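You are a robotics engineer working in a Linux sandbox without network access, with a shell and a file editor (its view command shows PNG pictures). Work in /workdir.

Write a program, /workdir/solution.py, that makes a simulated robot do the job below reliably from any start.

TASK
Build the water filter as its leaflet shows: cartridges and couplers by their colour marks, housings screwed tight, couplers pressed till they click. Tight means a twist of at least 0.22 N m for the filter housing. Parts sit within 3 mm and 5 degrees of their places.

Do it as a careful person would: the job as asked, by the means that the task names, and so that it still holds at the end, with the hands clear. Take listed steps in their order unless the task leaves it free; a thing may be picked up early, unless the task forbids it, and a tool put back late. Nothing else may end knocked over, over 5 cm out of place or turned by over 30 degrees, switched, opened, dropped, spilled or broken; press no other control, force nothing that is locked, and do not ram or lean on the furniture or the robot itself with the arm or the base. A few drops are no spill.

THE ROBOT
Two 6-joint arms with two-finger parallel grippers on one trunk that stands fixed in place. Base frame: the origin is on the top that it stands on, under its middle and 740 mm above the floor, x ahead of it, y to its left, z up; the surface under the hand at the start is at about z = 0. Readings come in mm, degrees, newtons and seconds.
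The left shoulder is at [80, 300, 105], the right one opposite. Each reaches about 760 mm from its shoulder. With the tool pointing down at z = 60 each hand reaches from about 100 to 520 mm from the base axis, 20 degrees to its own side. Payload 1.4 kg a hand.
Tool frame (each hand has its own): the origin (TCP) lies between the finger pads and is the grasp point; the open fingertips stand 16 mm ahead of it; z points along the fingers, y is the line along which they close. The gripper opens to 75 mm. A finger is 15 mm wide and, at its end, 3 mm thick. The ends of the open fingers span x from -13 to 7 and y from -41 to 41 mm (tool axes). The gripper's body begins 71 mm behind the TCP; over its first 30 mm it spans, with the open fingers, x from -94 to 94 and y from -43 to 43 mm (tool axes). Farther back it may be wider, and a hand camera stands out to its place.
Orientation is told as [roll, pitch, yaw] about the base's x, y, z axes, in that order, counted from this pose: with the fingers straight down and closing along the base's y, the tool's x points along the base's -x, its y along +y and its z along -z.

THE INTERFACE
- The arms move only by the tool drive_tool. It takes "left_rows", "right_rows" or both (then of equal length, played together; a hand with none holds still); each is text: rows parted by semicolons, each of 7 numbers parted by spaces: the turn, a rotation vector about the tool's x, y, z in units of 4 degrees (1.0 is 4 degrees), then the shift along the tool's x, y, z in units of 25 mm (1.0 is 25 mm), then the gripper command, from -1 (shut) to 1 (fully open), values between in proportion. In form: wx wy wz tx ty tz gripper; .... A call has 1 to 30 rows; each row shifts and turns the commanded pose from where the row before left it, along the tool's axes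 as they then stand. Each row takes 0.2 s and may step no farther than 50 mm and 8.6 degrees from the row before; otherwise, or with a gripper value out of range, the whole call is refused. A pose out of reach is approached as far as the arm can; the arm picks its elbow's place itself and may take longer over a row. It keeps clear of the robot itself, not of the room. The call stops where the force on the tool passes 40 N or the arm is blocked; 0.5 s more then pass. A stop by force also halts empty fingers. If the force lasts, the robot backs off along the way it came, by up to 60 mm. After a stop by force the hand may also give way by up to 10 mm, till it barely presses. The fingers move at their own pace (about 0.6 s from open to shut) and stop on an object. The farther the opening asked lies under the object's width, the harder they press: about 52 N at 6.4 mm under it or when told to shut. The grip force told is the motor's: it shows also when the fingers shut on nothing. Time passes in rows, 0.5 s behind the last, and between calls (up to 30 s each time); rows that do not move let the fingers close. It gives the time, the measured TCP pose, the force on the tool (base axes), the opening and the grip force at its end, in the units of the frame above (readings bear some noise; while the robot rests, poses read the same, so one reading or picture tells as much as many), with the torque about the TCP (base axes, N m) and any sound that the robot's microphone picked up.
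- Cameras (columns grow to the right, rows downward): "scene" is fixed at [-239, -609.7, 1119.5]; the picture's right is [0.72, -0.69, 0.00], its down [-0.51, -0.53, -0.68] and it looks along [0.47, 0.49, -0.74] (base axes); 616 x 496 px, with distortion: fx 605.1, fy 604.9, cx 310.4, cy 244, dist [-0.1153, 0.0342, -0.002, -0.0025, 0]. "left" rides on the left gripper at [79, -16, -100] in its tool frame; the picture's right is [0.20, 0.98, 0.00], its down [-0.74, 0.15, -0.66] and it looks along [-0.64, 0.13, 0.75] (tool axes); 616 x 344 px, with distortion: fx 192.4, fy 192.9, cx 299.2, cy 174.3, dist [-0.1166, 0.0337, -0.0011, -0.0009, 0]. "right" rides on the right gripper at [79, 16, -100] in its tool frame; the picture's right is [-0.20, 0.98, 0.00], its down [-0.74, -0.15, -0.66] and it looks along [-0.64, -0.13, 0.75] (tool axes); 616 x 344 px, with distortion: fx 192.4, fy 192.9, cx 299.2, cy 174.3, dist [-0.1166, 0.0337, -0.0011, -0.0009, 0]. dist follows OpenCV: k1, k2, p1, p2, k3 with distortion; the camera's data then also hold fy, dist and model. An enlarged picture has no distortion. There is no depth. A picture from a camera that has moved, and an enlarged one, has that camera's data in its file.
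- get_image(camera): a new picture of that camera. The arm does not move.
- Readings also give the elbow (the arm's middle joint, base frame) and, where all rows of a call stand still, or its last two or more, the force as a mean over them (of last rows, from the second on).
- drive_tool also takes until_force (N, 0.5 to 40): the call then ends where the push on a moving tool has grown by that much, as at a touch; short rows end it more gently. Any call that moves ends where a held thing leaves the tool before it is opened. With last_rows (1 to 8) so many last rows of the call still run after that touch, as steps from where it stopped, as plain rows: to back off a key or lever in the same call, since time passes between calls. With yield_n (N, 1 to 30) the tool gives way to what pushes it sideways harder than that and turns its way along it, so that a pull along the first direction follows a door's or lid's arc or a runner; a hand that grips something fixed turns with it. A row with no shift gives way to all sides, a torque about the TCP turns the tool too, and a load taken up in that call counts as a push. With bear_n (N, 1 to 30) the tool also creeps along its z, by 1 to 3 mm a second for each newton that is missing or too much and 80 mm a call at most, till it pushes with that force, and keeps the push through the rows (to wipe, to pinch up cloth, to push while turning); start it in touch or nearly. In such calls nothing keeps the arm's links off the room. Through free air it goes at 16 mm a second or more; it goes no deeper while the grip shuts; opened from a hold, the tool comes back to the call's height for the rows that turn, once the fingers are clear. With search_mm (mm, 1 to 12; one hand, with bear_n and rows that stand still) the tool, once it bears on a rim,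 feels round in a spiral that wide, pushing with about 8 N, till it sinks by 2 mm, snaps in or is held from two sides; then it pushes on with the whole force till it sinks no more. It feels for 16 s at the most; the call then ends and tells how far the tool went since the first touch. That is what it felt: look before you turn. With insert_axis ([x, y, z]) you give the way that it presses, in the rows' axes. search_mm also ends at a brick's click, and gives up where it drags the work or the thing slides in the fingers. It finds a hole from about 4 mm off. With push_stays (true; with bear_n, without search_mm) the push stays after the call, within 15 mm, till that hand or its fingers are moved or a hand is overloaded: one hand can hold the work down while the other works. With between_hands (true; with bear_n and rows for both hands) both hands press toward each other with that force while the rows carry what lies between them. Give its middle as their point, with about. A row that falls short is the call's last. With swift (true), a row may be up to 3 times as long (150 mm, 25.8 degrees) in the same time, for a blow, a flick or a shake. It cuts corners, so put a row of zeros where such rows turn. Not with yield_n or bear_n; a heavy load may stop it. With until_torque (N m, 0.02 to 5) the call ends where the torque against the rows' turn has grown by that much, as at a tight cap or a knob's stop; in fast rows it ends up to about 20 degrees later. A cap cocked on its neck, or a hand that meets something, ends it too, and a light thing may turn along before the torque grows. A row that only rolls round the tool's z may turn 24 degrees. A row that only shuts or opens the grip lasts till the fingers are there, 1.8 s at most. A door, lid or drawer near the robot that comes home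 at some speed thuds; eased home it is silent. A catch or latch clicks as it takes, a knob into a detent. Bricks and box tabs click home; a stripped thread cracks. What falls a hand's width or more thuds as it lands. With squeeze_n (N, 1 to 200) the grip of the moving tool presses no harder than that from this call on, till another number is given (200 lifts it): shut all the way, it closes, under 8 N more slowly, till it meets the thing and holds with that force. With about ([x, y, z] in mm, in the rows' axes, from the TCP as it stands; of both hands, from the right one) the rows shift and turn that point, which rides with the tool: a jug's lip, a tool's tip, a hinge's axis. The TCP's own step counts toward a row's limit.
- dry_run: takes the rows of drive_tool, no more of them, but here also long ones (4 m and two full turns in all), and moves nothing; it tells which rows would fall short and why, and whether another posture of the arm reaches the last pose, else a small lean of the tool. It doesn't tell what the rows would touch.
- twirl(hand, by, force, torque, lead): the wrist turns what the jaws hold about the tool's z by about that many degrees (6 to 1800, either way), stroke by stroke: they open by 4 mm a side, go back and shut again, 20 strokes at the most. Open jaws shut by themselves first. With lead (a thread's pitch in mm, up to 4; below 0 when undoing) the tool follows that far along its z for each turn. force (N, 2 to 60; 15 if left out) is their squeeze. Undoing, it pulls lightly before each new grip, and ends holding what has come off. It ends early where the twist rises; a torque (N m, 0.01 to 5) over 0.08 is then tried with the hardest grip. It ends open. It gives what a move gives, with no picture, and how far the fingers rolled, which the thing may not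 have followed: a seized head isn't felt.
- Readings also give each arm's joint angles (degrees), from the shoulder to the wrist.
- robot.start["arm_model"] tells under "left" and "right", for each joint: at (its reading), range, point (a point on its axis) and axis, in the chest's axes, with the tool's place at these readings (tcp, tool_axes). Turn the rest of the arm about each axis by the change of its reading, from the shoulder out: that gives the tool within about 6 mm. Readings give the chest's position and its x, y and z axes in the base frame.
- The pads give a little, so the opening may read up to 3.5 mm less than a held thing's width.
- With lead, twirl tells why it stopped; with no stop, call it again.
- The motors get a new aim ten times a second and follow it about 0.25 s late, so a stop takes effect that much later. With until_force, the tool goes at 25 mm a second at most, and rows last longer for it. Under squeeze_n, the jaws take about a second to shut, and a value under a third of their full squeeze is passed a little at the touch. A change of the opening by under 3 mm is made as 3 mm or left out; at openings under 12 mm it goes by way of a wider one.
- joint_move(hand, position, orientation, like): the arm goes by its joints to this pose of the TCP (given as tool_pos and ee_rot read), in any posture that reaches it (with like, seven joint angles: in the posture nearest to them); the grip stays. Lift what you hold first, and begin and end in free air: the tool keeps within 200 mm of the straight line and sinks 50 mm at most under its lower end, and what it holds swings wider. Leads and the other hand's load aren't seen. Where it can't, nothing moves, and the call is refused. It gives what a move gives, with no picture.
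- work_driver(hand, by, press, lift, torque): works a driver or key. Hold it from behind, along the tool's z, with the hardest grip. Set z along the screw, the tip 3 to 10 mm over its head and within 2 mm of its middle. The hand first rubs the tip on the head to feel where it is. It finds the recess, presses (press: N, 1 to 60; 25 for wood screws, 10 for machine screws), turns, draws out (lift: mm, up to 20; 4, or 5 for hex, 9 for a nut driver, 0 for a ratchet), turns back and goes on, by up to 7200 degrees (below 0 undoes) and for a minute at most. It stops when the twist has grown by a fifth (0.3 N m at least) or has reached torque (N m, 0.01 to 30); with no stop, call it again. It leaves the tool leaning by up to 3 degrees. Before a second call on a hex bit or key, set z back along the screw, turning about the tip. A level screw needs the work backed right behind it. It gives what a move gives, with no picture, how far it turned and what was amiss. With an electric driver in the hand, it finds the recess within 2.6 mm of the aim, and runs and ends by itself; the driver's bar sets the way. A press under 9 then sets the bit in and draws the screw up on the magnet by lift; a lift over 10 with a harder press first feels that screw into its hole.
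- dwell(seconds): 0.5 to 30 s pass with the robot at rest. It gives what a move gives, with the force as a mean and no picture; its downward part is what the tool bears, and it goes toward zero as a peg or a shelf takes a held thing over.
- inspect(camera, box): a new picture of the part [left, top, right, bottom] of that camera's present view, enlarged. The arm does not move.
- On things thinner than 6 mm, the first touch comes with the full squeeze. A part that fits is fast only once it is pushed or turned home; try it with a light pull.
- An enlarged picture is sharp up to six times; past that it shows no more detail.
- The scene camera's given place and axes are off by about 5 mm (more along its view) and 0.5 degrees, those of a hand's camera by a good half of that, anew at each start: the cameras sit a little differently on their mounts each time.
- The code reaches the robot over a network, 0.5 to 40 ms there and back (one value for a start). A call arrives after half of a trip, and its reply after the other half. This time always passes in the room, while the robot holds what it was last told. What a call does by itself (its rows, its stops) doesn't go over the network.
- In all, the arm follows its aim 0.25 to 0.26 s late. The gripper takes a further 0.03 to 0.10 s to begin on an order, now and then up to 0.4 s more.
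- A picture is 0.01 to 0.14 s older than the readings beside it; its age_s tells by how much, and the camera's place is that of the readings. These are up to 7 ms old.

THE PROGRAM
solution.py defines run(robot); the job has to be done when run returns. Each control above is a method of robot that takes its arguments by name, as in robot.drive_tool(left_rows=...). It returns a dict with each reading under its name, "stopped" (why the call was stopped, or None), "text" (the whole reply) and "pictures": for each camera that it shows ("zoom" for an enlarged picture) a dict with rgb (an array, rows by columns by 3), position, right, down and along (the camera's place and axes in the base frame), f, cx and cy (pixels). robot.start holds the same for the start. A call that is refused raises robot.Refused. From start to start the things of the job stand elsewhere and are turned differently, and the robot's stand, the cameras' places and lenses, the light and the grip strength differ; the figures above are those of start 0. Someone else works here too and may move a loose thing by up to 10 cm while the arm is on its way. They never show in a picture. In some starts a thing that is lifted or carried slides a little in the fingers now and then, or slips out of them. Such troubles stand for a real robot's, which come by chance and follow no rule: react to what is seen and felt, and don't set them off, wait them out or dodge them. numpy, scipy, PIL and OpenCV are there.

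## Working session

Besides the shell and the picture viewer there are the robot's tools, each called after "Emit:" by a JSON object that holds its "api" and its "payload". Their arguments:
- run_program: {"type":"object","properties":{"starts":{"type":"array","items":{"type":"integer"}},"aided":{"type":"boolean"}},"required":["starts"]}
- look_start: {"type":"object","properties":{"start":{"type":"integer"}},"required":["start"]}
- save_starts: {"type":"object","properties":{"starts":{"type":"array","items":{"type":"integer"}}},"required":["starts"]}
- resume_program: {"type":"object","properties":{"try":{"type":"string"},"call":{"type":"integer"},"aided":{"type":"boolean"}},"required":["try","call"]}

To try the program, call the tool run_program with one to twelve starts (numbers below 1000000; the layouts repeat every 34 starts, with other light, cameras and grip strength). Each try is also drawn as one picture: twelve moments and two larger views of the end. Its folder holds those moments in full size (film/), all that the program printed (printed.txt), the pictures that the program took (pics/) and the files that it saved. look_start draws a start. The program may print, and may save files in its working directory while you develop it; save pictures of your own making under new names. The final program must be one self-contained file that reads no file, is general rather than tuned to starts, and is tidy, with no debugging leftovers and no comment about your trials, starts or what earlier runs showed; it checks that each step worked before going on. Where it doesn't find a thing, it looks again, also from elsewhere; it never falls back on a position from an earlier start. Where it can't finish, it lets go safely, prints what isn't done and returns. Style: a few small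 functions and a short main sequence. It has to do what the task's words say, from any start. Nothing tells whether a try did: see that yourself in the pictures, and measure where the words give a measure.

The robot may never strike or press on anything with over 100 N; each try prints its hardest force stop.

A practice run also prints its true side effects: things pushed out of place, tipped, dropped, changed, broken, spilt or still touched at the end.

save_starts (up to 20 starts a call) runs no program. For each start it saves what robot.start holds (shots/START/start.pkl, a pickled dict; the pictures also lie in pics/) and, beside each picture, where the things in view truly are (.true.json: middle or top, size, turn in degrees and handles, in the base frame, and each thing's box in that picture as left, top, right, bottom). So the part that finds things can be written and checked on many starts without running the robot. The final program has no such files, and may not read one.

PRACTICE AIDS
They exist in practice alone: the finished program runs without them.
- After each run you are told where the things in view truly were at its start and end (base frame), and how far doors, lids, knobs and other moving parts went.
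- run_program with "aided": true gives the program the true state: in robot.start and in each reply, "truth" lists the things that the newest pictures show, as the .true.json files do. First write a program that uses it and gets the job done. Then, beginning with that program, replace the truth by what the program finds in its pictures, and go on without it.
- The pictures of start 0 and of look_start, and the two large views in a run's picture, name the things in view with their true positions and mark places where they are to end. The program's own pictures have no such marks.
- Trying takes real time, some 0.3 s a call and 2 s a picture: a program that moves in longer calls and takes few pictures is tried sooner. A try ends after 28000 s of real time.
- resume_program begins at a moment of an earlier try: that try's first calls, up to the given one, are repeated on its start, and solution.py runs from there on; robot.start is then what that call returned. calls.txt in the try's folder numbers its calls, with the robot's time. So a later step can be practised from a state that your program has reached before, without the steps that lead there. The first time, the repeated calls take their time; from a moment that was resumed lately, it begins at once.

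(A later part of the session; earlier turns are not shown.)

```bash
cd /workdir && cat src/3_vision.py src/4_arm.py
```

```text
# ------------------------------------------------------------------ vision

WOOD = np.array([170.0, 140.0, 96.0])
HUES = {'white': ((.345, .335, .32), .06), 'grey': ((.34, .33, .33), .05), 'wood': ((.42, .345, .235), .065),
        'orange': ((.59, .35, .06), .14), 'brass': ((.55, .385, .065), .14), 'red': ((.72, .15, .13), .22),
        'blue': ((.10, .28, .62), .16), 'steel': ((.25, .335, .415), .08)}
SHADES = {'black': (65, 1.2, 25), 'dark': (115, 2.5, 45)}
PLAIN = {'any': 0.6, 'white': 0.6, 'grey': 0.4, 'black': 0.3}       # what an edge counts without its colour


def soft_step(x):
    return 0.5 + 0.5 * np.tanh(x)


def likeness(colour, rgb):
    """How much pixels look like a colour, from 0 to 1."""
    if colour == 'any':
        return np.zeros(rgb.shape[:-1], np.float32)
    if colour == 'mark':
        return 1 - likeness('steel', rgb)
    bright = rgb.mean(-1)
    if colour in SHADES:
        level, purity, softness = SHADES[colour]
        return soft_step((level - bright - purity * np.ptp(rgb, axis=-1)) / softness)
    hue, tolerance = HUES[colour]
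    off = norm(rgb / (3 * bright[..., None] + 1) - np.float32(hue), axis=-1)
    level = np.clip((bright - 45) / 170, 0, 1) if colour == 'white' else soft_step((bright - 35) / 12)
    return soft_step((tolerance - off) / (0.4 * tolerance)) * level


def colour_gain(rgb):
    """Factors that bring the board in a picture to its usual colour."""
    pixels = rgb.reshape(-1, 3).astype(np.float32)
    r, g, b = np.log(pixels + 6).T
    wooden = (r - b > 0.35) & (r - b < 0.9) & (r - g > 0.05) & (g - b > 0.2) & (pixels[:, 0] > 70)
    return WOOD / np.median(pixels[wooden], axis=0) if wooden.mean() > 0.02 else np.ones(3)


def camera_pose(picture):
    axes = np.c_[picture['right'], picture['down'], picture['along']]
    return pose(Rotation.from_matrix(axes).as_matrix(), picture['position'])


class View:
    """A picture without distortion, its camera's pose, and what stands in front."""

    def __init__(self, rgb, f, centre, T, screens=()):
        self.rgb, self.f, self.middle, self.T, self.screens = rgb, f, np.array(centre), T, list(screens)
        self.eye, self.maps = T[:3, 3], {}

    def project(self, points):
        local = (points - self.eye) @ self.T[:3, :3]
        return local[..., :2] / np.maximum(local[..., 2:], 1) * self.f + self.middle

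    def ray(self, pixel):
        return self.T[:3, :3] @ np.r_[(pixel - self.middle) / self.f, 1]

    def shows(self, pixels, border=3):
        return ((pixels > border) & (pixels < np.array(self.rgb.shape[1::-1]) - 1 - border)).all(-1)

    def scale(self, point):
        """mm per pixel at a point."""
        return max((point - self.eye) @ self.T[:3, 2], 30) / self.f

    def within(self, T):
        """The same view, told in the axes of a pose."""
        return View(self.rgb, self.f, self.middle, inv(T) @ self.T, [s.at(inv(T) @ s.T) for s in self.screens])

    def shrunk(self, factor):
        if factor > 0.9:
            return self
        rgb = cv2.resize(self.rgb, None, fx=factor, fy=factor, interpolation=cv2.INTER_AREA)
        return View(rgb, self.f * factor, (self.middle + 0.5) * factor - 0.5, self.T, self.screens)

    def edge_maps(self, colour):
        """For 16 outward directions, how well each pixel suits an outline of that colour."""
        if colour not in self.maps:
            like = cv2.GaussianBlur(likeness(colour, self.rgb), (0, 0), 0.7)
            dy, dx = np.gradient(like)
            size = np.hypot(dx, dy) + 1e-6
            maps = [np.maximum(-(dx * c + dy * s) / size, 0) ** 6 * size / (size + 0.05) for c, s, _ in circle(16)]
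            self.maps[colour] = np.array([cv2.GaussianBlur(cv2.dilate(m.astype('f4'), np.ones((3, 3))), (0, 0), 0.8)
                                          for m in maps])
        return self.maps[colour]


def outline(view, thing, others=(), step=4):
    """The visible outline (points, pixels, outward normals, colours), and how many points are hidden."""
    eye = apply(inv(thing.T), view.eye)
    solids = [s for s in thing.solids if s.colour]
    rows = [s.silhouette(eye, step * norm(eye - s.points.mean(0)) / view.f) for s in solids]
    colours = np.repeat([s.colour for s in solids], [len(r) for r in rows])
    rows, axes = np.vstack(rows), thing.T[:3, :3].T
    points, along, out = apply(thing.T, rows[:, :3]), rows[:, 3:6] @ axes, rows[:, 6:] @ axes
    out = unit(np.cross(along, points - view.eye)) * np.sign((np.cross(along, points - view.eye) * out).sum(1))[:, None]
    pixels = view.project(points)
    normals = unit(view.project(points + 0.01 * along) - pixels)[:, ::-1] * (1, -1)
    normals *= np.sign(((view.project(points + 0.01 * out) - pixels) * normals).sum(1))[:, None]
    own = ~thing.hides(points, view.eye)
    behind = view.eye + 4 * (points + out * max(0.8, 1.5 * view.scale(thing.centre)) - view.eye)
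    for colour in set(colours):
        same = own & (colours == colour)
        own[same] = ~thing.hides(behind[same], view.eye, colour)
    keep = own & view.shows(pixels) & ((points - view.eye) @ view.T[:3, 2] > 20)
    for other in others:
        if other.name != 'board':
            keep[keep] = ~other.hides(points[keep], view.eye)
    return points[keep], pixels[keep], normals[keep], colours[keep], own.sum() - keep.sum()



def match_edges(view, pixels, normals, colours, reach):
    """For each outline pixel: how far off the likeliest edge lies, and its strength."""
    steps = np.arange(-reach - 3, reach + 4)
    probe = pixels[:, None] + normals[:, None] * steps[:, None]
    across = normals[:, None, ::-1] * (1, -1)
    strips = np.array([cv2.remap(view.rgb, np.float32(probe + k * across), None, cv2.INTER_LINEAR,
                                 borderMode=cv2.BORDER_REPLICATE) for k in (-2, -1, 0, 1, 2)])
    rgb = strips.mean(0)
    slope, like = norm(np.gradient(rgb, axis=1), axis=2), np.zeros(rgb.shape[:2])
    askew = norm(strips[3:].mean(0) - strips[:2].mean(0), axis=2)[:, 3:-3] / 3
    for colour in set(colours):
        like[colours == colour] = likeness(colour, rgb[colours == colour])
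    before, here, after = slope[:, 2:-4], slope[:, 3:-3], slope[:, 4:-2]
    inside, outside = like[:, 1:-5], like[:, 5:-1]
    suits = np.clip(3 * (inside - outside) / (inside + 0.2), [[PLAIN.get(colour, 0)] for colour in colours], 1)
    strength = suits * here ** 2 / (here ** 2 + (3 * askew) ** 2 + 9) * (here >= np.maximum(before, after))
    best = np.arange(len(pixels)), (strength * np.exp(-0.5 * (steps[3:-3] / reach) ** 2)).argmax(1)
    bend = before[best] - 2 * here[best] + after[best] - 1e-6
    return steps[3:-3][best[1]] + np.clip(0.5 * (before - after)[best] / bend, -0.5, 0.5), strength[best]



def full_marks(thing, colours, hidden):
    return np.where(colours == 'any', 0.3, 1).sum() + (0.1 if thing.name == 'base' else 0.4) * hidden


def fit(view, thing, spread, others=(), reaches=(6, 4, 3, 2, 2), pixel=0.45):
    """Refines a thing's pose within a spread (x, y, z, three turns); gives it and a score from 0 to 1.

    The edges are looked for within so many pixels, each of at least so many mm."""
    x, centre, start, prior = np.zeros(6), thing.centre, thing.T, 1 / np.square(np.array(spread, float))
    view = view.shrunk(view.scale(centre) / pixel)
    for reach in reaches:
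        points, pixels, normals, colours, hidden = outline(view, thing, [*others, *view.screens])
        if len(points) < 12:
            return thing, 0
        offsets, strength = match_edges(view, pixels, normals, colours, reach)
        local = apply(inv(thing.T), points)
        for _ in range(3):
            points = apply(thing.T, local)
            now = view.project(points)
            errors = ((now - pixels) * normals).sum(1) - offsets
            depth = (points - view.eye) @ view.T[:3, 2]
            slope = np.c_[normals * view.f, -((now - view.middle) * normals).sum(1)] / depth[:, None] @ view.T[:3, :3].T
            J = np.c_[slope, np.radians(np.cross(points - thing.centre, slope))]
            weights = strength / (1 + (2 * errors / reach) ** 2) ** 2
            x -= np.linalg.solve(J.T * weights @ J + np.diag(prior), J.T @ (weights * errors) + prior * x)
            thing = thing.at(around(centre, twist(x)) @ start)
    return thing, (strength * np.exp(-0.5 * (errors / 1.2) ** 2)).sum() / (full_marks(thing, colours, hidden) + 15)


def slide(view, thing, reach, others=()):
    """Slides a thing by up to reach to where its outline suits best; gives the score and the thing."""
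    _, pixels, normals, colours, hidden = outline(view, thing, others, max(2, thing.size / view.scale(thing.centre) / 14))
    if len(pixels) < 10:
        return 0, thing
    span = int(reach / view.scale(thing.centre)) + 1
    steps = np.arange(-span, span + 1)
    height, width = view.rgb.shape[:2]
    columns = np.clip(np.rint(pixels[:, :1]).astype(int) + steps, 0, width - 1)
    rows = np.clip(np.rint(pixels[:, 1:]).astype(int) + steps, 0, height - 1)
    ways = np.rint(np.arctan2(normals[:, 1], normals[:, 0]) * 8 / np.pi).astype(int) % 16
    votes = sum(view.edge_maps(c)[w].take(r, 0).take(k, 1) for c, w, r, k in zip(colours, ways, rows, columns))
    row, column = np.unravel_index(votes.argmax(), votes.shape)
    ray = view.ray(view.project(thing.centre) + steps[[column, row]])
    stiff = ray * (1, 1, (reach / 10) ** 2)         # the longer the slide, the more level
    place = view.eye + ray * (stiff @ (thing.centre - view.eye)) / (stiff @ ray)
    return votes.max() / (full_marks(thing, colours, hidden) + 8), thing.at(shift(*place - thing.centre) @ thing.T)


def best_slides(view, guesses, reach, others=(), pixel=2.0):
    coarse = view.shrunk(np.median([view.scale(g.centre) for g in guesses]) / pixel)
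    return sorted((slide(coarse, g, reach, others) for g in guesses), key=lambda found: -found[0])


def search(view, guesses, reach, others=(), tries=4, spread=None):
    """The best fit that starts from any of the guesses; gives the thing and its score."""
    pixel = np.clip(guesses[0].size / 35, 0.9, 2.5)
    starts = best_slides(view, guesses, reach, [*others, *view.screens] if len(guesses) < 10 else (), pixel)[:tries]
    fits = []
    for _, thing in starts:
        free = spread or thing.spread
        fits.append(fit(view, fit(view, thing, free, others, (7, 5, 4, 3), pixel / 1.5)[0], free, others))
    return max(fits, key=lambda found: found[1])


def along_sight(T, eye, rise):
    """A pose that looks the same from the eye, but lies higher."""
    ray = T[:3, 3] - eye
    return shift(*ray * rise / ray[2]) @ T


def standing(part, x, y, floor):
    return part.at(shift(x, y, floor))


def lying(part, x, y, floor, angle):
    return part.at(shift(x, y, floor + part.radius) @ turn(z=angle) @ turn(y=90) @ shift(z=-part.length / 2))


# ---------------------------------------------------------- arms and cameras

LOW = np.array([-148, -88, 2, -88, 2, -118])
HIGH = np.array([173, 118, 175, 88, 178, 118])
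FRICTION = np.array([0.45, 1.25, 1.1, 1.1, 1.0, 0.9])     # how far a moving joint trails its aim
SCATTER = np.array([0.12, 0.2, 0.2, 0.17, 0.13, 0.15])    # and how unsure that is
STIFFNESS = np.radians([80, 80, 80, 10, 10, 10])          # N m per degree
SUBSETS = np.array(list(itertools.product((0, 1), repeat=6))[1:])
ALOFT = np.array([-10, -5, 40, 30, 90, 0.0])              # in these an arm swings clear of everything
DOWN = np.diag([-1.0, 1, -1, 1])
OPEN = 75
UPPER_ARM = 5                                             # how many balls fill it
FINGER = np.array([(4, 1, 14, 2), (-3, 1, 14, 2), (4, 2, 6, 3), (-10, 2, 6, 3), (3, 3, -4, 4), (-8, 3, -4, 4),
                   (-19, 2, -5, 4), (1, 4, -16, 7), (-12, 4, -16, 7), (-26, 3, -16, 6), (-2, 7, -32, 10),
                   (-20, 6, -32, 9), (-37, 4, -32, 7), (-5, 12, -52, 15), (-30, 10, -52, 14), (-55, 7, -52, 12),
                   (-80, 6, -62, 12)], float)                # balls: x, y, z, radius


def hinge(axis, angle):
    """Poses turned about a coordinate axis."""
    T, i, j = np.tile(np.eye(4), np.shape(angle) + (1, 1)), (axis + 1) % 3, (axis + 2) % 3
    T[..., i, i] = T[..., j, j] = np.cos(np.radians(angle))
    T[..., j, i] = np.sin(np.radians(angle))
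    T[..., i, j] = -T[..., j, i]
    return T


def links(side, q):
    """Poses of the six links and the tool."""
    q = np.moveaxis(q, -1, 0)
    return list(itertools.accumulate([
        shift(60, 300 * side, 105) @ hinge(2, -side * q[0]), shift(20) @ hinge(1, q[1]), shift(z=264) @ hinge(1, q[2]),
        shift(-60, 0, 245) @ hinge(1, q[3]), shift(z=74) @ hinge(0, side * (90 - q[4])), hinge(2, -side * q[5]),
        shift(44, 0, 166)], np.matmul))


def joints(side, T):
    """Joint angles for tool poses; NaN where there are none."""
    x, y, z, _ = np.moveaxis(T @ (-44, 0, -166, 1) - (60, 300 * side, 105, 0), -1, 0)
    swing = np.arctan2(y, x)
    R = hinge(2, -np.degrees(swing)) @ T
    pitch = np.arctan2(R[..., 0, 2], R[..., 2, 2])
    out, up, forearm = np.hypot(x, y) - 20 - 74 * np.sin(pitch), z - 74 * np.cos(pitch), np.hypot(60, 245)
    cosine = (out ** 2 + up ** 2 - 264 ** 2 - forearm ** 2) / (2 * 264 * forearm)
    bend = np.arccos(np.where(abs(cosine) < 1, cosine, np.nan))
    shoulder = np.arctan2(out, up) - np.arctan2(forearm * np.sin(bend), 264 + forearm * np.cos(bend))
    elbow = bend + np.arctan2(60, 245)
    return np.degrees(np.stack([-side * swing, shoulder, elbow, (pitch - shoulder - elbow + np.pi) % (2 * np.pi) - np.pi,
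                                np.pi / 2 + side * np.arcsin(R[..., 1, 2].clip(-1, 1)),
                                -side * np.arctan2(R[..., 1, 0], R[..., 1, 1])], -1))


def leeway(q):
    """Degrees left to the nearest joint limit or a stretched elbow; negative out of reach."""
    return np.nan_to_num(np.minimum(np.minimum(q - LOW, HIGH - q).min(-1), (q[..., 2] - 24) / 2), nan=-1)


def moved(T, balls):
    """Balls (x, y, z, radius) carried by one pose or by many."""
    centres = balls[:, :3] @ np.swapaxes(T[..., :3, :3], -1, -2) + T[..., None, :3, 3]
    return np.concatenate([centres, np.broadcast_to(balls[:, 3:], centres[..., :1].shape)], -1)


def finger_balls(opening):
    return np.vstack([(FINGER + (0, opening / 2, 0, 0)) * (1, side, 1, 1) for side in (-1, 1)])


def make_fingers(opening):
    sections = ((16, -5.7, 2.3), (-10, -25.5, 6.4), (-45, -49, 20.6), (-58, -94, 27))       # z, x, thickness
    return Thing('fingers', [
        Hull([(x, side * (opening / 2 + y), z) for z, back, thick in sections[i:i + 2]
              for x, y in ((7, 0.2), (back, 0.2), (7, thick), (-5.7, thick))], 'dark' if i < 2 else None)
        for side in (-1, 1) for i in range(3)] + [box((-94, 7), (-45, 45), (-90, -62))], np.eye(4))


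class Camera:
    """Takes enlarged pictures; fix turns the camera's reported place into its true one."""

    def __init__(self, robot, name):
        self.robot, self.name, self.lens = robot, name, robot.start['pictures'][name]
        self.size = np.array(self.lens['rgb'].shape[1::-1])
        self.T, self.fix, self.gain = camera_pose(self.lens), np.eye(4), colour_gain(self.lens['rgb'])

    def pixels(self, points, T=None):
        local = moved(inv(self.fix @ self.T if T is None else T), np.c_[points, np.zeros(len(points))])
        flat = local[..., :2] / np.maximum(local[..., 2:3], 1)
        square = np.minimum((flat ** 2).sum(-1, keepdims=True), 4)
        k1, k2 = self.lens['dist'][:2]
        return flat * (1 + k1 * square + k2 * square ** 2) * self.lens['f'] + (self.lens['cx'], self.lens['cy'])

    def covers(self, points, T=None):
        pixels = self.pixels(points, T)
        return ((pixels > 4) & (pixels < self.size - 4)).all(-1)

    def look(self, points, margin, screens=()):
        """A view of the points and of a margin around them."""
        pixels = self.pixels((points[:, None] + margin * np.vstack([np.eye(3), -np.eye(3)])).reshape(-1, 3))
        low, high = np.clip([pixels.min(0), pixels.max(0)], 0, self.size)
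        half = np.maximum(high - low, self.size / 6) / 2
        middle = np.clip((low + high) / 2, half, self.size - half)
        box = np.rint([*middle - half, *middle + half]).astype(int).tolist()
        picture = self.robot.inspect(camera=self.name, box=box)['pictures']['zoom']
        return View(np.float32(picture['rgb'] * self.gain), picture['f'], (picture['cx'], picture['cy']),
                    self.fix @ camera_pose(picture), screens)


class Arm:
    """One arm. Joint angles are as read; poses are true ones, as far as it is calibrated."""

    def __init__(self, robot, name, side):
        self.robot, self.name, self.side, self.camera = robot, name, side, Camera(robot, name)
        self.errors = np.zeros((4, 6))              # of the mount, the joints, their backlash, the flange
        self.lens = np.eye(4)                       # error of the camera's place on the hand
        self.lag = np.array([-FRICTION, FRICTION])  # when moving down, and up
        self.clicks = 0                             # how many it has heard
        self.aim, self.width = joints(side, self.read(robot.start)), OPEN
        self.q, self.play = self.aim, np.zeros(6)
        self.held, self.hold = None, None           # a part, and its pose in the tool's axes
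        self.grasp, self.source = None, None        # how it was meant to be held, and the pose it was taken from
        self.parked = False
        self.mount = inv(self.read(robot.start)) @ self.camera.T
        self.palm = np.array([(x, y, -84, 17) for x in (-80, -55, -30, -5) for y in (-30, 0, 30)]
                             + [(-44, 0, z, 36) for z in (-112, -138)] + [(-44, 0, -166, 44)]
                             + [(x, -side * x / 5.3, -122, 15) for x in (5, 30, 55)] + [(85, -16 * side, -112, 23)], float)
        self.note(robot.start)

    def read(self, reply):
        axes = Rotation.from_euler('xyz', reply[f'{self.name}_ee_rot'], degrees=True).as_matrix()
        return pose(axes, reply[f'{self.name}_tool_pos']) @ DOWN

    def note(self, reply):
        reading = self.read(reply)
        rounded, exact = np.delete(reply[f'{self.name}_joint angles'], 2), joints(self.side, reading)
        before, self.q = self.q, exact if norm(exact - rounded) < 1 else rounded
        self.reply, self.opening = reply, reply[f'{self.name}_opening']
        for sign in ((self.q - before) / 0.2, 2 * (self.aim - self.q) / FRICTION):
            self.play = np.where(abs(sign) > 1, np.sign(sign), self.play)       # the side that the backlash is on
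        self.T = self.pose(self.q, self.play)
        self.camera.T, self.camera.fix = reading @ self.mount, self.T @ self.lens @ inv(reading)

    def pose(self, q, play=0, errors=None):
        mount, offsets, backlash, flange = self.errors if errors is None else errors
        foot = around((60, 300 * self.side, 105), twist(mount))
        return foot @ links(self.side, q + offsets + backlash * play)[-1] @ twist(flange)

    def solve(self, T, play=0):
        mount, offsets, backlash, flange = self.errors
        foot = around((60, 300 * self.side, 105), twist(mount))
        return joints(self.side, inv(foot) @ T @ inv(twist(flange))) - offsets - backlash * play

    def adjust(self, samples, seen):
        """Fits the errors to views (joints, play, pose from the hand) of a known pose; gives the misfit."""
        usual = np.array([(12, 12, 6, 1.5, 1.5, 2), [3] * 6, [0.3] * 6, (5, 5, 5, 2, 2, 2)])

        def misfit(x):
            gaps = [gap(self.pose(q, play, x.reshape(4, 6) * usual) @ self.lens @ T, seen) for q, play, T in samples]
            return np.r_[np.ravel(gaps * np.array([1, 1, 1, 4, 4, 4])), x]

        result = least_squares(misfit, (self.errors / usual).ravel(), loss='soft_l1', f_scale=2)
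        self.errors = result.x.reshape(4, 6) * usual
        self.note(self.reply)
        return np.median(norm(result.fun[:-24].reshape(-1, 6)[:, :3], axis=1))

    def finger_offset(self):
        """Where the hand's camera sees the fingers, from where they should be."""
        fingers = make_fingers(self.opening)
        view = self.camera.look(apply(self.T, fingers.points[fingers.points[:, 2] > -20]), 14).within(self.T)
        view.screens = []
        return fit(view, fingers, (3, 3, 3, 0.1, 0.1, 0.1), (), (28, 20, 14, 10, 7, 5, 3, 3), 0.1)[0].T[:3, 3]

    def balls(self, q, opening, loaded=False):
        """Balls that fill the arm and its hand, and with loaded what that holds."""
        _, upper, fore, wrist, *_ = links(self.side, q + self.errors[1])
        load = [moved(self.hold, self.held.balls)] if loaded and self.held else []
        return np.concatenate([
            moved(self.pose(q), np.vstack([finger_balls(opening), self.palm, *load])),
            moved(wrist, np.array([(0, 0, 0, 46), (0, 0, 37, 42)])),
            moved(fore, np.array([(-15, 0, 0, 55)] + [(-60, 0, z, 40) for z in range(20, 221, 40)])),
            moved(upper, np.array([(0, 0, z, 48) for z in range(48, 241, 48)]))], -2)

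    @property
    def body(self):
        return Thing(f'{self.name} arm', [Balls(self.balls(self.q, self.opening))], np.eye(4))

    def look(self, points, margin):
        self.note(self.robot.dwell(seconds=0.5))
        return self.camera.look(points, margin, [make_fingers(self.opening).at(self.T)])

    def rows(self, aims):
        """The rows that lead through these joint aims, and the aim after each."""
        path = [self.aim]
        for aim in aims:
            step = gap(*links(self.side, np.array([path[-1], aim]))[-1])
            path += list(np.linspace(path[-1], aim, int(max(norm(step[:3]) / 44, norm(step[3:]) / 7.6)) + 2)[1:])
        poses = links(self.side, np.array(path))[-1]
        steps = [gap(np.eye(4), step) for step in inv(poses[:-1]) @ poses[1:]]
        grip = 2 * self.width / OPEN - 1
        return [' '.join(f'{v:.4f}' for v in (*s[3:] / 4, *s[:3] / 25, grip)) for s in steps], path[1:]

    def send(self, aims, give=5, **options):
        """Plays the aims; gives why it was stopped, if it was. A joint may give way by so many degrees."""
        rows, path = self.rows(aims)
        for i in range(0, len(rows), 30):
            reply = self.robot.drive_tool(**{f'{self.name}_rows': ';'.join(rows[i:i + 30])}, **options)
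            self.aim = path[i:i + 30][-1]
            self.note(reply)
            self.clicks += bool(re.search('heard:.*(snap|click)', reply['text']))
            if stopped := reply['stopped']:
                self.aim = self.q
                if 'left the tool' in stopped and not self.held:        # it was only brushed, or is fixed
                    rest = path[i + int(re.search(r'\d+|$', stopped)[0] or 1):]
                    return self.send(rest, give, **options) if rest else None
                return stopped
            if abs(self.aim - self.q).max() > give:
                self.jump(self.q)
                return 'it fell short'

    def jump(self, q):
        """Goes by the joints; this also makes the robot's aim known again."""
        T = links(self.side, q)[-1] @ DOWN
        angles = Rotation.from_matrix(T[:3, :3]).as_euler('xyz', degrees=True)
        self.aim = q
        self.note(self.robot.joint_move(hand=self.name, position=T[:3, 3].tolist(), orientation=angles.tolist(),
                                        like=np.insert(q, 2, 0).tolist()))

    def resync(self):
        """The robot's aim drifts a little over many rows; this sets it anew."""
        with contextlib.suppress(self.robot.Refused):
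            self.jump(self.aim)

    def rise(self):
        """Lifts the hand from where it starts to above the things."""
        goal = around(self.T[:3, 3], turn(y=-22)) @ self.T
        self.send(self.solve(np.array(line(self.T, shift(z=120) @ goal, 8))))
        self.resync()

    def follow(self, path, **options):
        """Runs along joint angles, each joint led by as much as friction holds it back."""
        reached, lead, aims = self.q, self.aim - self.q, []
        for q in path:
            moving = abs(q - reached) > 0.05
            lead = np.where(moving, np.where(q > reached, self.lag[1], self.lag[0]), lead)
            reached = np.where(moving, q, reached)
            aims.append(reached + lead)
        return self.send(aims, **options)

    def sweep(self, path):
        """A quick move through free air."""
        poses = self.pose(path)
        steps = np.array([gap(a, b) for a, b in zip(poses, poses[1:])])
        clock = np.r_[0, np.cumsum(np.maximum(norm(steps[:, :3], axis=1) / 32, norm(steps[:, 3:], axis=1) / 6))]
        times = clock[-1] * np.sin(np.linspace(0, np.pi / 2, int(clock[-1] * 1.3) + 4)[1:]) ** 1.5
        self.check(self.follow(np.array([np.interp(times, clock, angles) for angles in path.T]).T))

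    def swing(self, q):
        """Turns about the shoulder with the arm drawn in."""
        corners = np.array([self.q, (self.q[0], *ALOFT[1:]), (q[0], *ALOFT[1:]), q])
        self.sweep(np.linspace(corners[:-1], corners[1:], 10, axis=1).reshape(-1, 6))

    def glide(self, T, step=12, **options):
        """A straight move that slows down at its end; gives why it was stopped."""
        way = gap(self.T, T)
        count = int(max(norm(way[:3]), 4 * norm(way[3:])) / step * 1.4) + 3
        poses = [around(self.T[:3, 3], twist(way * t)) @ self.T for t in np.sin(np.linspace(0, np.pi / 2, count + 1)[1:])]
        path = self.solve(np.array(poses), np.sign(self.solve(T) - self.q))
        if leeway(path).min() < 0:
            raise Trouble(f'out of reach of the {self.name} arm')
        return self.follow(path, **options)

    def settle(self, T, within=0.8, point=(0, 0, 0), tries=8):
        """Brings the tool to a pose, and above all a point that rides with it; gives how far off it was.

        Joints stick and slip, so each try moves only those that do more good than harm."""
        def miss(A):
            return gap(A @ shift(*point), T @ shift(*point)) * (1, 1, 0.35, 0.45, 0.45, 0.3)

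        if (before := norm(miss(self.T))) > 6:
            self.check(self.glide(T))
            self.relax()
        for _ in range(tries):
            if norm(error := miss(self.T)) < within:
                break
            J = np.array([error - miss(A) for A in self.pose(self.q + np.eye(6), self.play)]).T
            steps = np.linalg.pinv(J * SUBSETS[:, None]) @ error
            costs = ((steps @ J.T - error) ** 2).sum(1) + SUBSETS @ ((J * SCATTER) ** 2).sum(0)
            self.nudge(steps[costs.argmin()] * SUBSETS[costs.argmin()])
        return before

    def nudge(self, step):
        """Turns joints by a little, with a run-up, and learns how far they trail their aims."""
        moving, up, joint, goal = step != 0, (step > 0).astype(int), np.arange(6), self.q + step
        rest = goal + self.lag.mean(0)
        run_up = np.where(moving & (abs(step) < 0.5), goal - 0.5 * np.sign(step) + self.lag[1 - up, joint], rest - step)
        aim = np.where(moving, goal + self.lag[up, joint], rest)
        self.check(self.send([run_up, *np.linspace(run_up, aim, 4), aim, rest]))
        self.lag[up, joint] += moving * (goal - self.q - 0.5 * np.clip(goal - self.q, -0.6, 0.6))
        self.lag = np.clip(self.lag, np.outer((-3, -0.3), FRICTION), np.outer((0.3, 3), FRICTION))

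    def relax(self):
        """Stays where it is, without pushing."""
        self.send(np.linspace(self.aim, self.q + self.lag.mean(0), 3)[1:], give=20)

    def yielding(self, q):
        """How far each joint gives way to an upward push of 1 N on the tool."""
        return np.degrees((self.pose(q + 0.01 * np.eye(6)) - self.pose(q))[:, 2, 3] / 10) / STIFFNESS

    def felt(self, reading):
        return np.array(self.reply[f'{self.name}_{reading}'])

    def tipped(self, q, height):
        """Joint angles that raise the tool by the shoulder alone, which keeps it from wandering aside."""
        step = np.eye(6)[1]
        return q + step * height / (self.pose(q + step) - self.pose(q))[2, 3]

    def above(self, T, height):
        return self.pose(self.tipped(self.solve(T), height))

    def dip(self, depth, **options):
        return self.follow(np.linspace(self.q, self.tipped(self.q, -depth), int(abs(depth) / 2) + 3)[1:], **options)

    def withdraw(self, T):
        """Goes straight toward a pose, as well as the joints allow."""
        path = np.clip(self.solve(np.array(line(self.T, T, 8))), LOW + 1, HIGH - 1)
        self.check(self.follow(path[leeway(path) > 0]))

    def check(self, stopped):
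        if stopped:
            raise Trouble(f'the {self.name} arm was stopped: {stopped}')

    def grip(self, width, squeeze=200):
        self.width = width
        self.send([self.aim] * 3, squeeze_n=squeeze)
```

```bash
cd /workdir && cat src/5_bench.py
```

```text
# --------------------------------------------------------------- the bench

LIKELY, FAINT = 0.27, 0.19                      # scores of a fit: for what is expected, and the least
SURE = {'ring': 0.4, 'cartridge': 0.53, 'housing': 0.4, 'coupler': 0.39}        # and for a new find
PARKS = np.array([(swing, tip, 40, 25 - tip, 90, 0) for swing, tip in
                  ((-45, -5), (-45, 15), (-90, -5), (-140, -5), (-140, 15), (-140, 30))], float)
GROUND = np.mgrid[30:700:10, -640:760:10, 20:21].reshape(3, -1).T.astype(float)


class Bench:
    """What is known of the things on the table, and how the arms get about among them."""

    def __init__(self, robot):
        self.robot, self.scene, self.random = robot, Camera(robot, 'scene'), np.random.default_rng(0)
        self.arms = [Arm(robot, 'left', 1), Arm(robot, 'right', -1)]
        self.base, self.board, self.fittings = make_base(), make_board(), make_fittings()
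        self.leaflet, self.stand, self.parts = make_leaflet(), make_stand(), make_parts()
        self.marks = np.zeros((3, 3))           # how much the mark at each neck looks like each cartridge

    def things(self, *but):
        """All that is on the table, where it was last seen."""
        held = [arm.held for arm in self.arms]
        return [t for t in (self.base, self.board, self.fittings, self.leaflet, self.stand, *self.parts)
                if t.T is not None and t not in but and t not in held]

    def seated(self):
        return [part for part in self.parts if part.seat is not None]

    def loose(self):
        return [part for part in self.parts if part.seat is None]

    def missing(self):
        return [part for part in self.parts if part.lost]

    def assembly(self):
        """The base with what sits on it, as one thing."""
        tubes = [type(s)(s.z0 + z, s.z1 + z, s.outer, None if part.kind == 'ring' else s.colour, s.inner, x, y)
                 for part in self.seated() for x, y, z in [part.seat[:3, 3]] for s in part.solids]
        return Thing('base', self.base.solids + tubes, self.base.T)

    def move_base(self, T):
        self.base.T = T
        for part in self.seated():
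            part.T = T @ part.seat

    def floor(self, point):
        """The height of what a part would lie on."""
        for thing, top in ((self.base, BASE_TOP), (self.fittings, REST_TOP), (self.board, BOARD_TOP)):
            if thing.distance(np.array([[*point[:2], top - 2]]))[0] < 0:
                return top
        return 0

    def grounded(self, part, eye):
        """A part moved along the line of sight till it rests on what is under it."""
        sunk = self.floor(part.centre) - part.T[2, 3] if part.upright else max(
            self.floor(point) + s.outer - point[2] for s in part.solids for point in [apply(part.T, s.points.mean(0))])
        return part.at(along_sight(part.T, eye, sunk if abs(sunk) < 11 else 0))

    def clearance(self, arm, balls, *but, limit=40):
        """The least gap, up to a limit, between each set of balls and its surroundings."""
        centres, radii = balls[..., :3].reshape(-1, 3), balls[..., 3].ravel()
        gaps = np.minimum(centres[:, 2] - radii, limit)
        near = np.tile(np.arange(balls.shape[-2]) < balls.shape[-2] - UPPER_ARM, len(radii) // balls.shape[-2])
        for thing in [*self.things(*but), *(other.body for other in self.arms if arm not in (other, None))]:
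            low, high = thing.bounds
            outside = np.maximum(low - centres, centres - high).max(1)
            close = np.flatnonzero((outside - radii < gaps) & (near | (thing is not self.stand)))
            gaps[close] = np.minimum(gaps[close], thing.distance(centres[close]) - radii[close])
        return gaps.reshape(balls.shape[:-1]).min(-1)

    def travel(self, arm, goal):
        """Takes an arm to joint angles on a way that keeps clear of everything."""
        if leeway(goal) < 0:
            raise Trouble(f'out of reach of the {arm.name} arm')
        if arm.parked:
            arm.swing(ALOFT)
            arm.parked = False
        ends = self.clearance(arm, arm.balls(np.array([arm.q, goal]), arm.width, True))
        t = np.linspace(0, 1, 28)
        wanted = np.minimum(28, np.minimum(ends[0] + 150 * t, ends[1] + 150 * (1 - t)))
        curve = np.array([(1 - t) ** 3, 3 * t * (1 - t) ** 2, 3 * t * t * (1 - t), t ** 3]).T
        knots, best = np.linspace(arm.q, goal, 4)[None], (np.inf, None)
        for scatter in (0, 12, 20, 20, 10, 30, 10, 5):
            if scatter:
                knots = np.repeat(best[1][None], 40, 0)
                knots[:, 1:3] += scatter * (self.random.normal(size=(40, 2, 6)) - (0, 0.3, 0.2, 0, 0, 0))
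            paths = curve @ knots
            lack = np.maximum(wanted - self.clearance(arm, arm.balls(paths, arm.width, True)), 0).max(1)
            lack += 1000 * (leeway(paths).min(1) < min(3, leeway(arm.q), leeway(goal)) - 0.01)
            costs = lack + 0.02 * norm(np.diff(paths, axis=1), axis=2).sum(1)
            if costs.min() < best[0]:
                best = costs.min(), knots[costs.argmin()], lack[costs.argmin()]
            if best[2] < 3:
                break
        if best[2] > 16:
            raise Trouble(f'no free way for the {arm.name} arm')
        arm.lag = (arm.lag + (-FRICTION, FRICTION)) / 2
        arm.sweep(curve @ best[1])
        arm.resync()

    def park(self, arm, elsewhere=False):
        """Swings an arm aside, to where it hides the least from the scene camera."""
        watch = np.mgrid[150:600:30, -450:560:30, 30:31].reshape(3, -1).T
        if elsewhere or not arm.parked:
            goal = min((q for q in PARKS if abs(q[0] - arm.q[0]) > 20 or not arm.parked),
                       key=lambda q: Balls(arm.balls(q, OPEN)).hides(watch, self.scene.T[:3, 3]).sum())
            if not arm.parked:
                self.travel(arm, ALOFT)
            arm.swing(goal)
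            arm.parked = True

    def make_way(self, arm):
        self.park(self.arms[arm is self.arms[0]])

    def vantages(self, arm, points):
        """Joint angles with the hand high up and its camera on the points."""
        q = self.random.uniform((-50, -25, 45, -20, 45, -100), (100, 45, 140, 84, 140, 100), (20000, 6))
        eyes = arm.pose(q) @ arm.mount
        good = arm.camera.covers(points, eyes).all(-1) & (leeway(q) > 8)
        good &= norm(eyes[:, :3, 3] - points.mean(0), axis=1) < 430
        good &= moved(inv(eyes), np.r_[points.mean(0), 0][None])[:, 0, 1] < -40       # clear of the fingers
        q = q[good][:1500]
        q = q[(arm.balls(q, OPEN)[:, :-UPPER_ARM] @ (0, 0, 1, -1)).min(1, initial=999) > 175]
        return q[self.clearance(arm, arm.balls(q, OPEN), limit=45) >= 45] if len(q) else q

    def look(self, points, margin, arm=None):
        """A view from a hand's camera, or from the scene camera."""
        if arm:
            return arm.look(points, margin)
        return self.scene.look(points, margin, [other.body for other in self.arms])

    def outlooks(self, patches, margin=110):
        """Looks at patches of the table from one place after another; yields views and whose they are."""
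        for elsewhere in (False, True):
            for arm in self.arms:
                self.park(arm, elsewhere)
            yield [self.look(patch, margin) for patch in patches], None
        for arm in self.arms:
            for patch in patches:
                if patch[:, 1].mean() * arm.side > -120 and len(q := self.vantages(arm, patch)):
                    arm.width = OPEN
                    self.travel(arm, q[norm(q - arm.q, axis=1).argmin()])
                    yield [self.look(patch, margin, arm)], arm
            self.park(arm)

    def find_board(self):
        """Finds the board, and levels the scene camera by it."""
        guess = self.board.at(shift(355, 40) @ turn(z=-90))
        for (view,), arm in self.outlooks([guess.cloud]):
            board, score = search(view, [guess.at(guess.T @ turn(z=a)) for a in (-3, 0, 3)], 170,
                                  spread=(30, 30, 8, 0.005, 0.005, 3))
            if score > FAINT and not arm:
                break
        else:
            raise Trouble('the board is not in sight')
        self.scene.gain = self.scene.gain * colour_gain(view.rgb)
        self.board.T = self.fittings.T = shift(*board.T[:2, 3]) @ turn(z=heading(board.T))
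        self.scene.fix = self.board.T @ inv(board.T) @ self.scene.fix
        guess = self.leaflet.at(self.board.T @ shift(0, 176))
        self.leaflet.T = search(self.look(guess.cloud, 50), [guess], 60, spread=(30, 30, 0.5, 0.1, 0.1, 2))[0].T

    def find_base(self):
        middle, whole, others = self.board.T @ shift(0, 35, BASE_TOP), self.assembly(), self.things(self.base, *self.seated())
        guesses = [whole.at(middle @ turn(z=a + end)) for a in range(-32, 33, 4) for end in (0, 180)]
        for (view,), arm in self.outlooks([guesses[16].cloud]):
            base, _ = search(view, guesses, 150, others)
            base, score = search(self.look(base.cloud, 15, arm), [base], 15, others)
            if score > 1.5 * LIKELY:
                T = along_sight(base.T, view.eye, BASE_TOP - base.T[2, 3])
                return self.move_base(shift(*T[:3, 3]) @ turn(z=heading(T)))
        raise Trouble('the filter base is not in sight')

    def read_marks(self, view, T):
        """Adds what a view shows of the colour marks on the base."""
        points = apply(T, [(x, -39, 0.2) for x in NECKS])
        pixels = view.project(points)
        rgb = cv2.remap(cv2.blur(view.rgb, (3, 3)), np.float32(pixels)[None], None, cv2.INTER_LINEAR)[0]
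        seen = view.shows(pixels) & ~np.any([t.hides(points, view.eye) for t in (self.base.at(T), *view.screens)], axis=0)
        self.marks += seen[:, None] * np.array([likeness(colour, rgb) for colour in CARTRIDGES]).T

    def guesses(self, part, point):
        """The ways in which a part can rest around a point."""
        x, y, floor = point[0], point[1], self.floor(point)
        if part.kind == 'ring':
            return [standing(part, x, y, floor)]
        turns = range(0, 180 if part.kind == 'cartridge' else 360, 15)
        return [standing(part, x, y, floor)] + [lying(part, x, y, floor, angle) for angle in turns]

    def hints(self, view, part):
        """Places where a view has the part's colour without a known reason; for a thin ring, places all over."""
        if part.kind == 'ring':
            points = np.vstack([apply(self.board.T, [(x, -105, REST_TOP) for x in RESTS]), GROUND[(GROUND % 60 == 0)[:, :2].all(1)]])
            yield from points[view.shows(view.project(points))]
            return
        blur = 6 * view.f * max(-view.T[2, 2], 0.3) / view.eye[2]
        like, pixels = cv2.GaussianBlur(likeness(part.colour, view.rgb), (0, 0), blur), view.project(GROUND)
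        values = cv2.remap(like, np.float32(pixels)[None], None, cv2.INTER_LINEAR)[0] * view.shows(pixels)
        for thing in [*self.things(part, self.board, self.base), *view.screens]:
            some = np.flatnonzero(values > 0.08)
            values[some] *= ~thing.hides(GROUND[some] + (GROUND[some] - view.eye) / 50, view.eye)
        for _ in range(7):
            if values.max() > 0.08:
                yield (point := GROUND[values.argmax()])
                values[norm(GROUND - point, axis=1) < 55] = 0

    def overlaps(self, thing, part):
        """Would a part there be inside the leaflet, or be another one that is known already?"""
        twins = [other for other in self.parts if other is not part and other.kind == part.kind and not other.lost]
        return self.leaflet.distance(thing.centre[None])[0] < 0 or any(
            other.distance(thing.centre[None])[0] < 0.5 * part.radius for other in twins)

    def close_look(self, part, guess, arm=None, reach=15):
        """The best fit of a part near a guess, and its score."""
        view, others = self.look(guess.cloud, reach + 5, arm), self.things(part)
        found, score = search(view, [guess], reach, others)
        if score < SURE[part.kind] + 0.1 and part.seat is None:
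            other, better = search(view, self.guesses(part, guess.centre), reach + 25, others)
            if better > max(score + 0.05, SURE[part.kind]):
                found, score = other, better
        found = found.at(aligned(found.T, guess.T))
        return found if arm else self.grounded(found, view.eye), 0 if self.overlaps(found, part) else score

    def confirm(self, part, arm=None, least=LIKELY):
        """Looks closely at where a part should be; notes its pose, or that it is gone."""
        found, score = self.close_look(part, part, arm, 10 if arm else 15)
        part.lost = score < least
        part.T = part.T if part.lost else found.T
        return not part.lost

    def seek(self, views, parts, arm):
        """Looks for parts of one kind and colour all over some views."""
        part, sure = parts[0], SURE[parts[0].kind]
        fits = [search(view, self.guesses(part, point), part.length / 2 + 35, self.things(), 3)
                for view in views for point in self.hints(view, part)]
        close = []
        for found, score in sorted(fits, key=lambda fitted: -fitted[1]):
            fresh = all(norm(found.centre - other.centre) > 15 for other, _ in close) and not self.overlaps(found, part)
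            if fresh and score > sure / 2 and len(close) < len(parts) + 2:
                close.append(self.close_look(part, found, arm))
        for found, score in sorted(close, key=lambda fitted: -fitted[1]):
            if parts and score > sure and not self.overlaps(found, parts[0]):
                part = parts.pop(0)
                part.T, part.lost = found.T, False

    def survey(self, wanted):
        """Looks for the parts whose places are not known, till the wanted ones are found."""
        y = self.board.centre[1]
        patches = [box((x - 50, x + 50), (y + side - 50, y + side + 50), (0, 40)).points
                   for x, side in ((450, -330), (450, 330), (220, -330), (220, 330), (250, 0))]
        for views, arm in self.outlooks(patches, 180):
            for part in self.missing():
                part.T = None
            for name in sorted({part.name for part in self.missing()}):
                self.seek(views, [part for part in self.missing() if part.name == name], arm)
            if not any(part.lost for part in wanted):
                break

    def refresh(self):
        """Checks by the scene camera that the loose parts have stayed in their places."""
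        bodies = [arm.body for arm in self.arms]
        for part in self.loose():
            if not part.lost and self.scene.covers(part.cloud).all():
                hidden = np.any([thing.hides(part.cloud, self.scene.T[:3, 3]) for thing in (*bodies, *self.things(part))], axis=0)
                if hidden.mean() < 0.2:
                    self.confirm(part)

    def calibrate(self, arm):
        """Learns an arm's errors from its views of the base, and where its fingers are."""
        self.make_way(arm)
        arm.errors, arm.lens = np.zeros((4, 6)), np.eye(4)
        q = self.vantages(arm, self.base.cloud[::9])
        chosen, samples, fingers = [q[norm(q[:, 4:] - (90, 0), axis=1).argmin()]], [], []
        for _ in range(13):
            self.travel(arm, chosen[-1])
            view = arm.look(self.base.cloud, 15 if len(samples) > 2 else 50)
            guesses = [self.base.at(self.base.T @ turn(z=a)) for a in ((0,) if len(samples) > 2 else (-5, 0, 5))]
            base, score = search(view, guesses, 25 if len(samples) > 2 else 80,
                                 self.things(self.base, self.board, self.fittings), spread=(30, 30, 20, 4, 4, 6))
            if score > LIKELY:
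                samples.append((arm.q, arm.play, inv(arm.T @ arm.lens) @ base.T))
                arm.adjust(samples, self.base.T)
                self.read_marks(view, base.T)
            if len(fingers) < 3:
                fingers.append(arm.finger_offset())
            if len(samples) == 9:
                break
            chosen.append(q[cdist(q, chosen).min(1).argmax()])
        arm.lens = shift(*-np.median(fingers, axis=0))
        if len(samples) < 6 or arm.adjust(samples, self.base.T) > 3:
            raise Trouble(f'the {arm.name} arm could not be calibrated')
```

```bash
cd /workdir && cat src/6_plan.py
```

```text
# ---------------------------------------------------------------- planning

# Where a part is gripped: how high on its axis, how far aside, its width there, how far ahead of the TCP; a cost.
GRIPS = {'ring': [(1.5, aside, 4, pad, cost) for aside in (26.75, -26.75) for pad, cost in ((12, 0), (14.5, 1.5))],
         'cartridge': [(82, 0, 37, 3, 0), (58, 0, 37, 3, 0.3)],
         'housing': [(119, 0, 37, 8, 0.6), (93, 0, 57, 3, 0), (66, 0, 57, 3, 0.2), (30, 0, 57, 3, 3)],
         'coupler': [(45, 0, 11, 10, 0), (14, 0, 25, 8, 0.3)]}
RISE = {'ring': 25, 'cartridge': 40, 'housing': 115, 'coupler': 40}       # clears what it is put over
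SPINS = hinge(2, np.arange(0, 360, 15))
RIM = np.array([(x, y, 0, 0) for x in range(-168, 169, 24) for y in range(-48, 49, 24) if abs(x) == 168 or abs(y) == 48])
Move = collections.namedtuple('Move', 'cost part arm grasp start ends seating')


class Grasp:
    """A way of holding a part: the tool's pose in the part's axes, up to a spin about its axis."""

    def __init__(self, height, aside, width, pad, cost, tilt, opening=None):
        self.T = shift(0, aside, height) @ turn(y=-tilt) @ DOWN @ shift(1, 0, -pad)
        self.aside, self.width, self.cost, self.tilt = aside, width, cost, tilt
        self.dip = around((0, aside, 0), turn(x=8 * np.sign(aside)))        # a ring goes on with its far side first
        self.opening = opening or (14 if aside else min(width + 24, OPEN))


def grasps_of(part, arm):
    """The grasps in which only the pads touch the part."""
    tilts = range(-20, 41, 10) if part.kind == 'ring' else [-140, -120, -105, *range(-90, 91, 10), 105, 120, 140]
    model, found = part.at(np.eye(4)), []
    for grasp in (Grasp(*grip, tilt) for grip in GRIPS[part.kind] for tilt in tilts):
        balls = moved(grasp.T, np.vstack([finger_balls(grasp.width + 7), arm.palm]))
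        if grasp.aside or (model.distance(balls[:, :3]) > balls[:, 3]).all():
            found.append(grasp)
    return found


def blindness(arm, part, grasp):
    """A cost for how badly the hand's camera sees the lower end of a part that is held so."""
    eye = grasp.T @ arm.mount
    _, down, along = apply(inv(eye), (0, 0, -10))
    end_on = np.clip((part.radius + 45 - abs(eye[0, 3])) / 10, 0, 5) * (part.kind != 'ring')
    covered = make_fingers(grasp.width).hides(apply(inv(grasp.T), part.points), arm.mount[:3, 3]).mean()
    steep = np.clip((np.degrees(np.arctan2(-down, along)) - 25) / 4, 0, 6)
    return steep + end_on + np.clip(30 * (covered - 0.27), 0, 5) + abs(grasp.tilt) / 100


def base_blindness(bench, arm, part, grasp, tools):
    """A cost for how little of the base's rim the hand's camera sees past the fingers and the held part."""
    heights = np.array([shift(z=25), shift(z=RISE[part.kind] - 15)])
    points = moved(inv(heights[:, None] @ tools) @ bench.base.T, RIM)[..., :3].reshape(-1, 3)
    seen = arm.camera.covers(points, arm.mount)
    for screen in (make_fingers(grasp.width), part.at(inv(grasp.T))):
        seen[seen] = ~screen.hides(points[seen], arm.mount[:3, 3])
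    return np.clip(25 * (0.4 - seen.reshape(2, len(tools), -1).mean(2).min(0)), 0, 8)


def backed(T, distance):
    """Tool poses drawn back and up, the way in which open fingers leave a part."""
    way = (0, 0, 1) - T[..., :3, 1] * T[..., 2:3, 1] - 0.7 * T[..., :3, 2]
    T = T.copy()
    T[..., :3, 3] += distance * unit(way)
    return T


def raised(T, height):
    return shift(z=height) @ T


def rate(bench, arm, part, grasps, poses, seating=False):
    """The cost of each grasp on the part in each pose; infinite where it cannot be done."""
    tools = poses[:, None] @ np.array([grasp.dip @ grasp.T if seating else grasp.T for grasp in grasps])
    q = arm.solve(np.array([tools, backed(tools, 25), backed(tools, 60), raised(tools, RISE[part.kind] if seating else 40)]))
    room, costs = leeway(q).min(0), np.full(tools.shape[:2], np.inf)
    possible = (room > 3) & (tools[..., 2, 2] < 0.1) & (abs(tools[..., 2, 1]) < 0.55)
    for opening in {grasp.opening for grasp in grasps}:
        chosen = possible & [grasp.opening == opening for grasp in grasps]
        if chosen.any():
            balls = arm.balls(q[:3, chosen], opening)
            balls[1:, ..., 3] += 2
            gaps = bench.clearance(None, balls, part, limit=25).min(0)
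            costs[chosen] = np.where(gaps > -2, 4 * np.exp(-gaps.clip(-2) / 4), np.inf)
    for g in np.flatnonzero(np.isfinite(costs).any(0)) if seating else ():
        costs[:, g] += base_blindness(bench, arm, part, grasps[g], tools[:, g])
    return costs + 3 * np.exp(-room / 5) + 2 * abs(tools[..., 2, 1]) + [grasp.cost for grasp in grasps]


def free_spots(bench, part):
    """Level places with room around them, well apart."""
    points = np.mgrid[200:520:15, -380:480:15, 0:1].reshape(3, -1).T.astype(float)
    on_board = np.array([bench.board.distance(points + (*way[:2], 8)) < 0 for way in (part.radius + 12) * circle(8)])
    points[:, 2] = BOARD_TOP * on_board[0]
    room = np.min([thing.distance(points + (0, 0, 3)) for thing in bench.things(part, bench.board)], axis=0)
    room = np.where(on_board.all(0) == on_board.any(0), room.clip(None, 80), 0) - abs(points[:, 1] - 30) / 30
    spots = []
    while len(spots) < 12 and room.max() > part.radius + 8:
        spots.append(points[room.argmax()])
        room[norm(points - spots[-1], axis=1) < 75] = 0
    return spots


def resting_states(bench, part):
    """Ways to put a part down for a new grip, each as its possible poses."""
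    states = []
    for x, y, floor in free_spots(bench, part):
        states.append(standing(part, x, y, floor).T @ SPINS[::2])
        for laid in (lying(part, x, y, floor, angle) for angle in range(0, 360, 45) if part.kind != 'ring'):
            axis = apply(laid.T, np.linspace((0, 0, 0), (0, 0, part.length), 6))
            level = all(bench.floor(point) == floor for point in axis)
            if level and min(t.distance(axis).min() for t in bench.things(part, bench.board)) > part.radius + 10:
                states.append(laid.T @ SPINS[::12])
    return states


def plan(bench, part, seat, chance):
    """The next move of a part toward its seat; chance is how much the choice may stray from the best."""
    grasps = grasps_of(part, bench.arms[0])
    flips = [np.eye(4), shift(z=part.length) @ turn(y=180)][:1 + (part.kind == 'cartridge' and not part.upright)]
    starts, ends = np.vstack([part.T @ flip @ SPINS for flip in flips]), seat @ SPINS

    def table(poses, seating=False):
        costs = np.stack([rate(bench, arm, part, grasps, poses, seating) for arm in bench.arms], 1)
        return costs + chance * bench.random.random(costs.shape[1:])

    picks = table(starts) + [[0.3 * arm.parked] for arm in bench.arms]
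    puts = table(ends, True) + [blindness(bench.arms[0], part, grasp) for grasp in grasps]
    onward, targets = puts.min(0), [(ends, puts)]
    if (picks.min(0) + onward).min() > 6 and (states := resting_states(bench, part)):
        tables = np.split(table(np.vstack(states)), np.cumsum([len(state) for state in states])[:-1])
        best = np.array([t.min(0) for t in tables])
        for _ in range(2):
            values = (best + onward).min((1, 2)) + 3
            onward = np.minimum(onward, (best + values[:, None, None]).min(0))
        targets += [(state, t + value) for state, t, value in zip(states, tables, values)]
    totals = picks.min(0) + onward
    a, g = np.unravel_index(totals.argmin(), totals.shape)
    poses, _ = min(targets, key=lambda target: target[1][:, a, g].min())
    return Move(totals.min(), part, bench.arms[a], grasps[g], starts[picks[:, a, g].argmin()], poses, poses is ends)


def best_pose(bench, arm, poses, seating=False):
    """The best of some poses for the held part; the arm must also reach it as the part really sits in the hand."""
    costs = rate(bench, arm, arm.held, [arm.grasp], poses, seating)[:, 0]
    tools = poses @ (arm.grasp.dip if seating else np.eye(4)) @ inv(arm.hold)
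    room = leeway(arm.solve(np.array([tools, raised(tools, RISE[arm.held.kind] if seating else 40)]))).min(0)
    return cheapest(zip(np.where(room > 1, costs + 3 * np.exp(-room / 5), np.inf), poses),
                    f'the {arm.held.name} cannot be put there as it is held')[1]



def plan_strokes(bench, housing):
    """An arm and a grasp for a housing's knob, the housing's pose at a stroke's start, and the stroke's angle."""
    grasps, options = [Grasp(120, 0, 37, 6, tilt / 100, tilt, 56) for tilt in (30, 40, 50)], []
    for arm in bench.arms:
        costs = rate(bench, arm, housing, grasps, housing.T @ SPINS)
        for count in (4, 6, 7):
            worst = np.max([np.roll(costs, k, axis=0) for k in range(count + 1)], axis=0)
            spin, g = np.unravel_index(worst.argmin(), worst.shape)
            options.append((worst.min() - 0.4 * count + 0.3 * arm.parked, arm, grasps[g], housing.T @ SPINS[spin], 15 * count))
    return cheapest(options, f'no way to turn the {housing.name}')[1:]


def plan_press(bench, coupler):
    """An arm, a grasp and the coupler's pose for a push that runs nearly through the wrist."""
    grasps, poses, options = [Grasp(45, 0, 11, 9, 0, tilt) for tilt in range(0, 41, 5)], coupler.T @ SPINS, []
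    for arm in bench.arms:
        for (i, g), cost in np.ndenumerate(rate(bench, arm, coupler, grasps, poses)):
            if np.isfinite(cost):
                strain = 5 * norm(arm.yielding(arm.solve(poses[i] @ grasps[g].T))[3:])
                options.append((cost + strain + 0.3 * arm.parked, arm, grasps[g], poses[i]))
    return cheapest(options, f'no way to press the {coupler.name}')[1:]


def cheapest(options, complaint):
    best = min(options, key=lambda option: option[0], default=[np.inf])
    if not np.isfinite(best[0]):
        raise Trouble(complaint)
    return best
```

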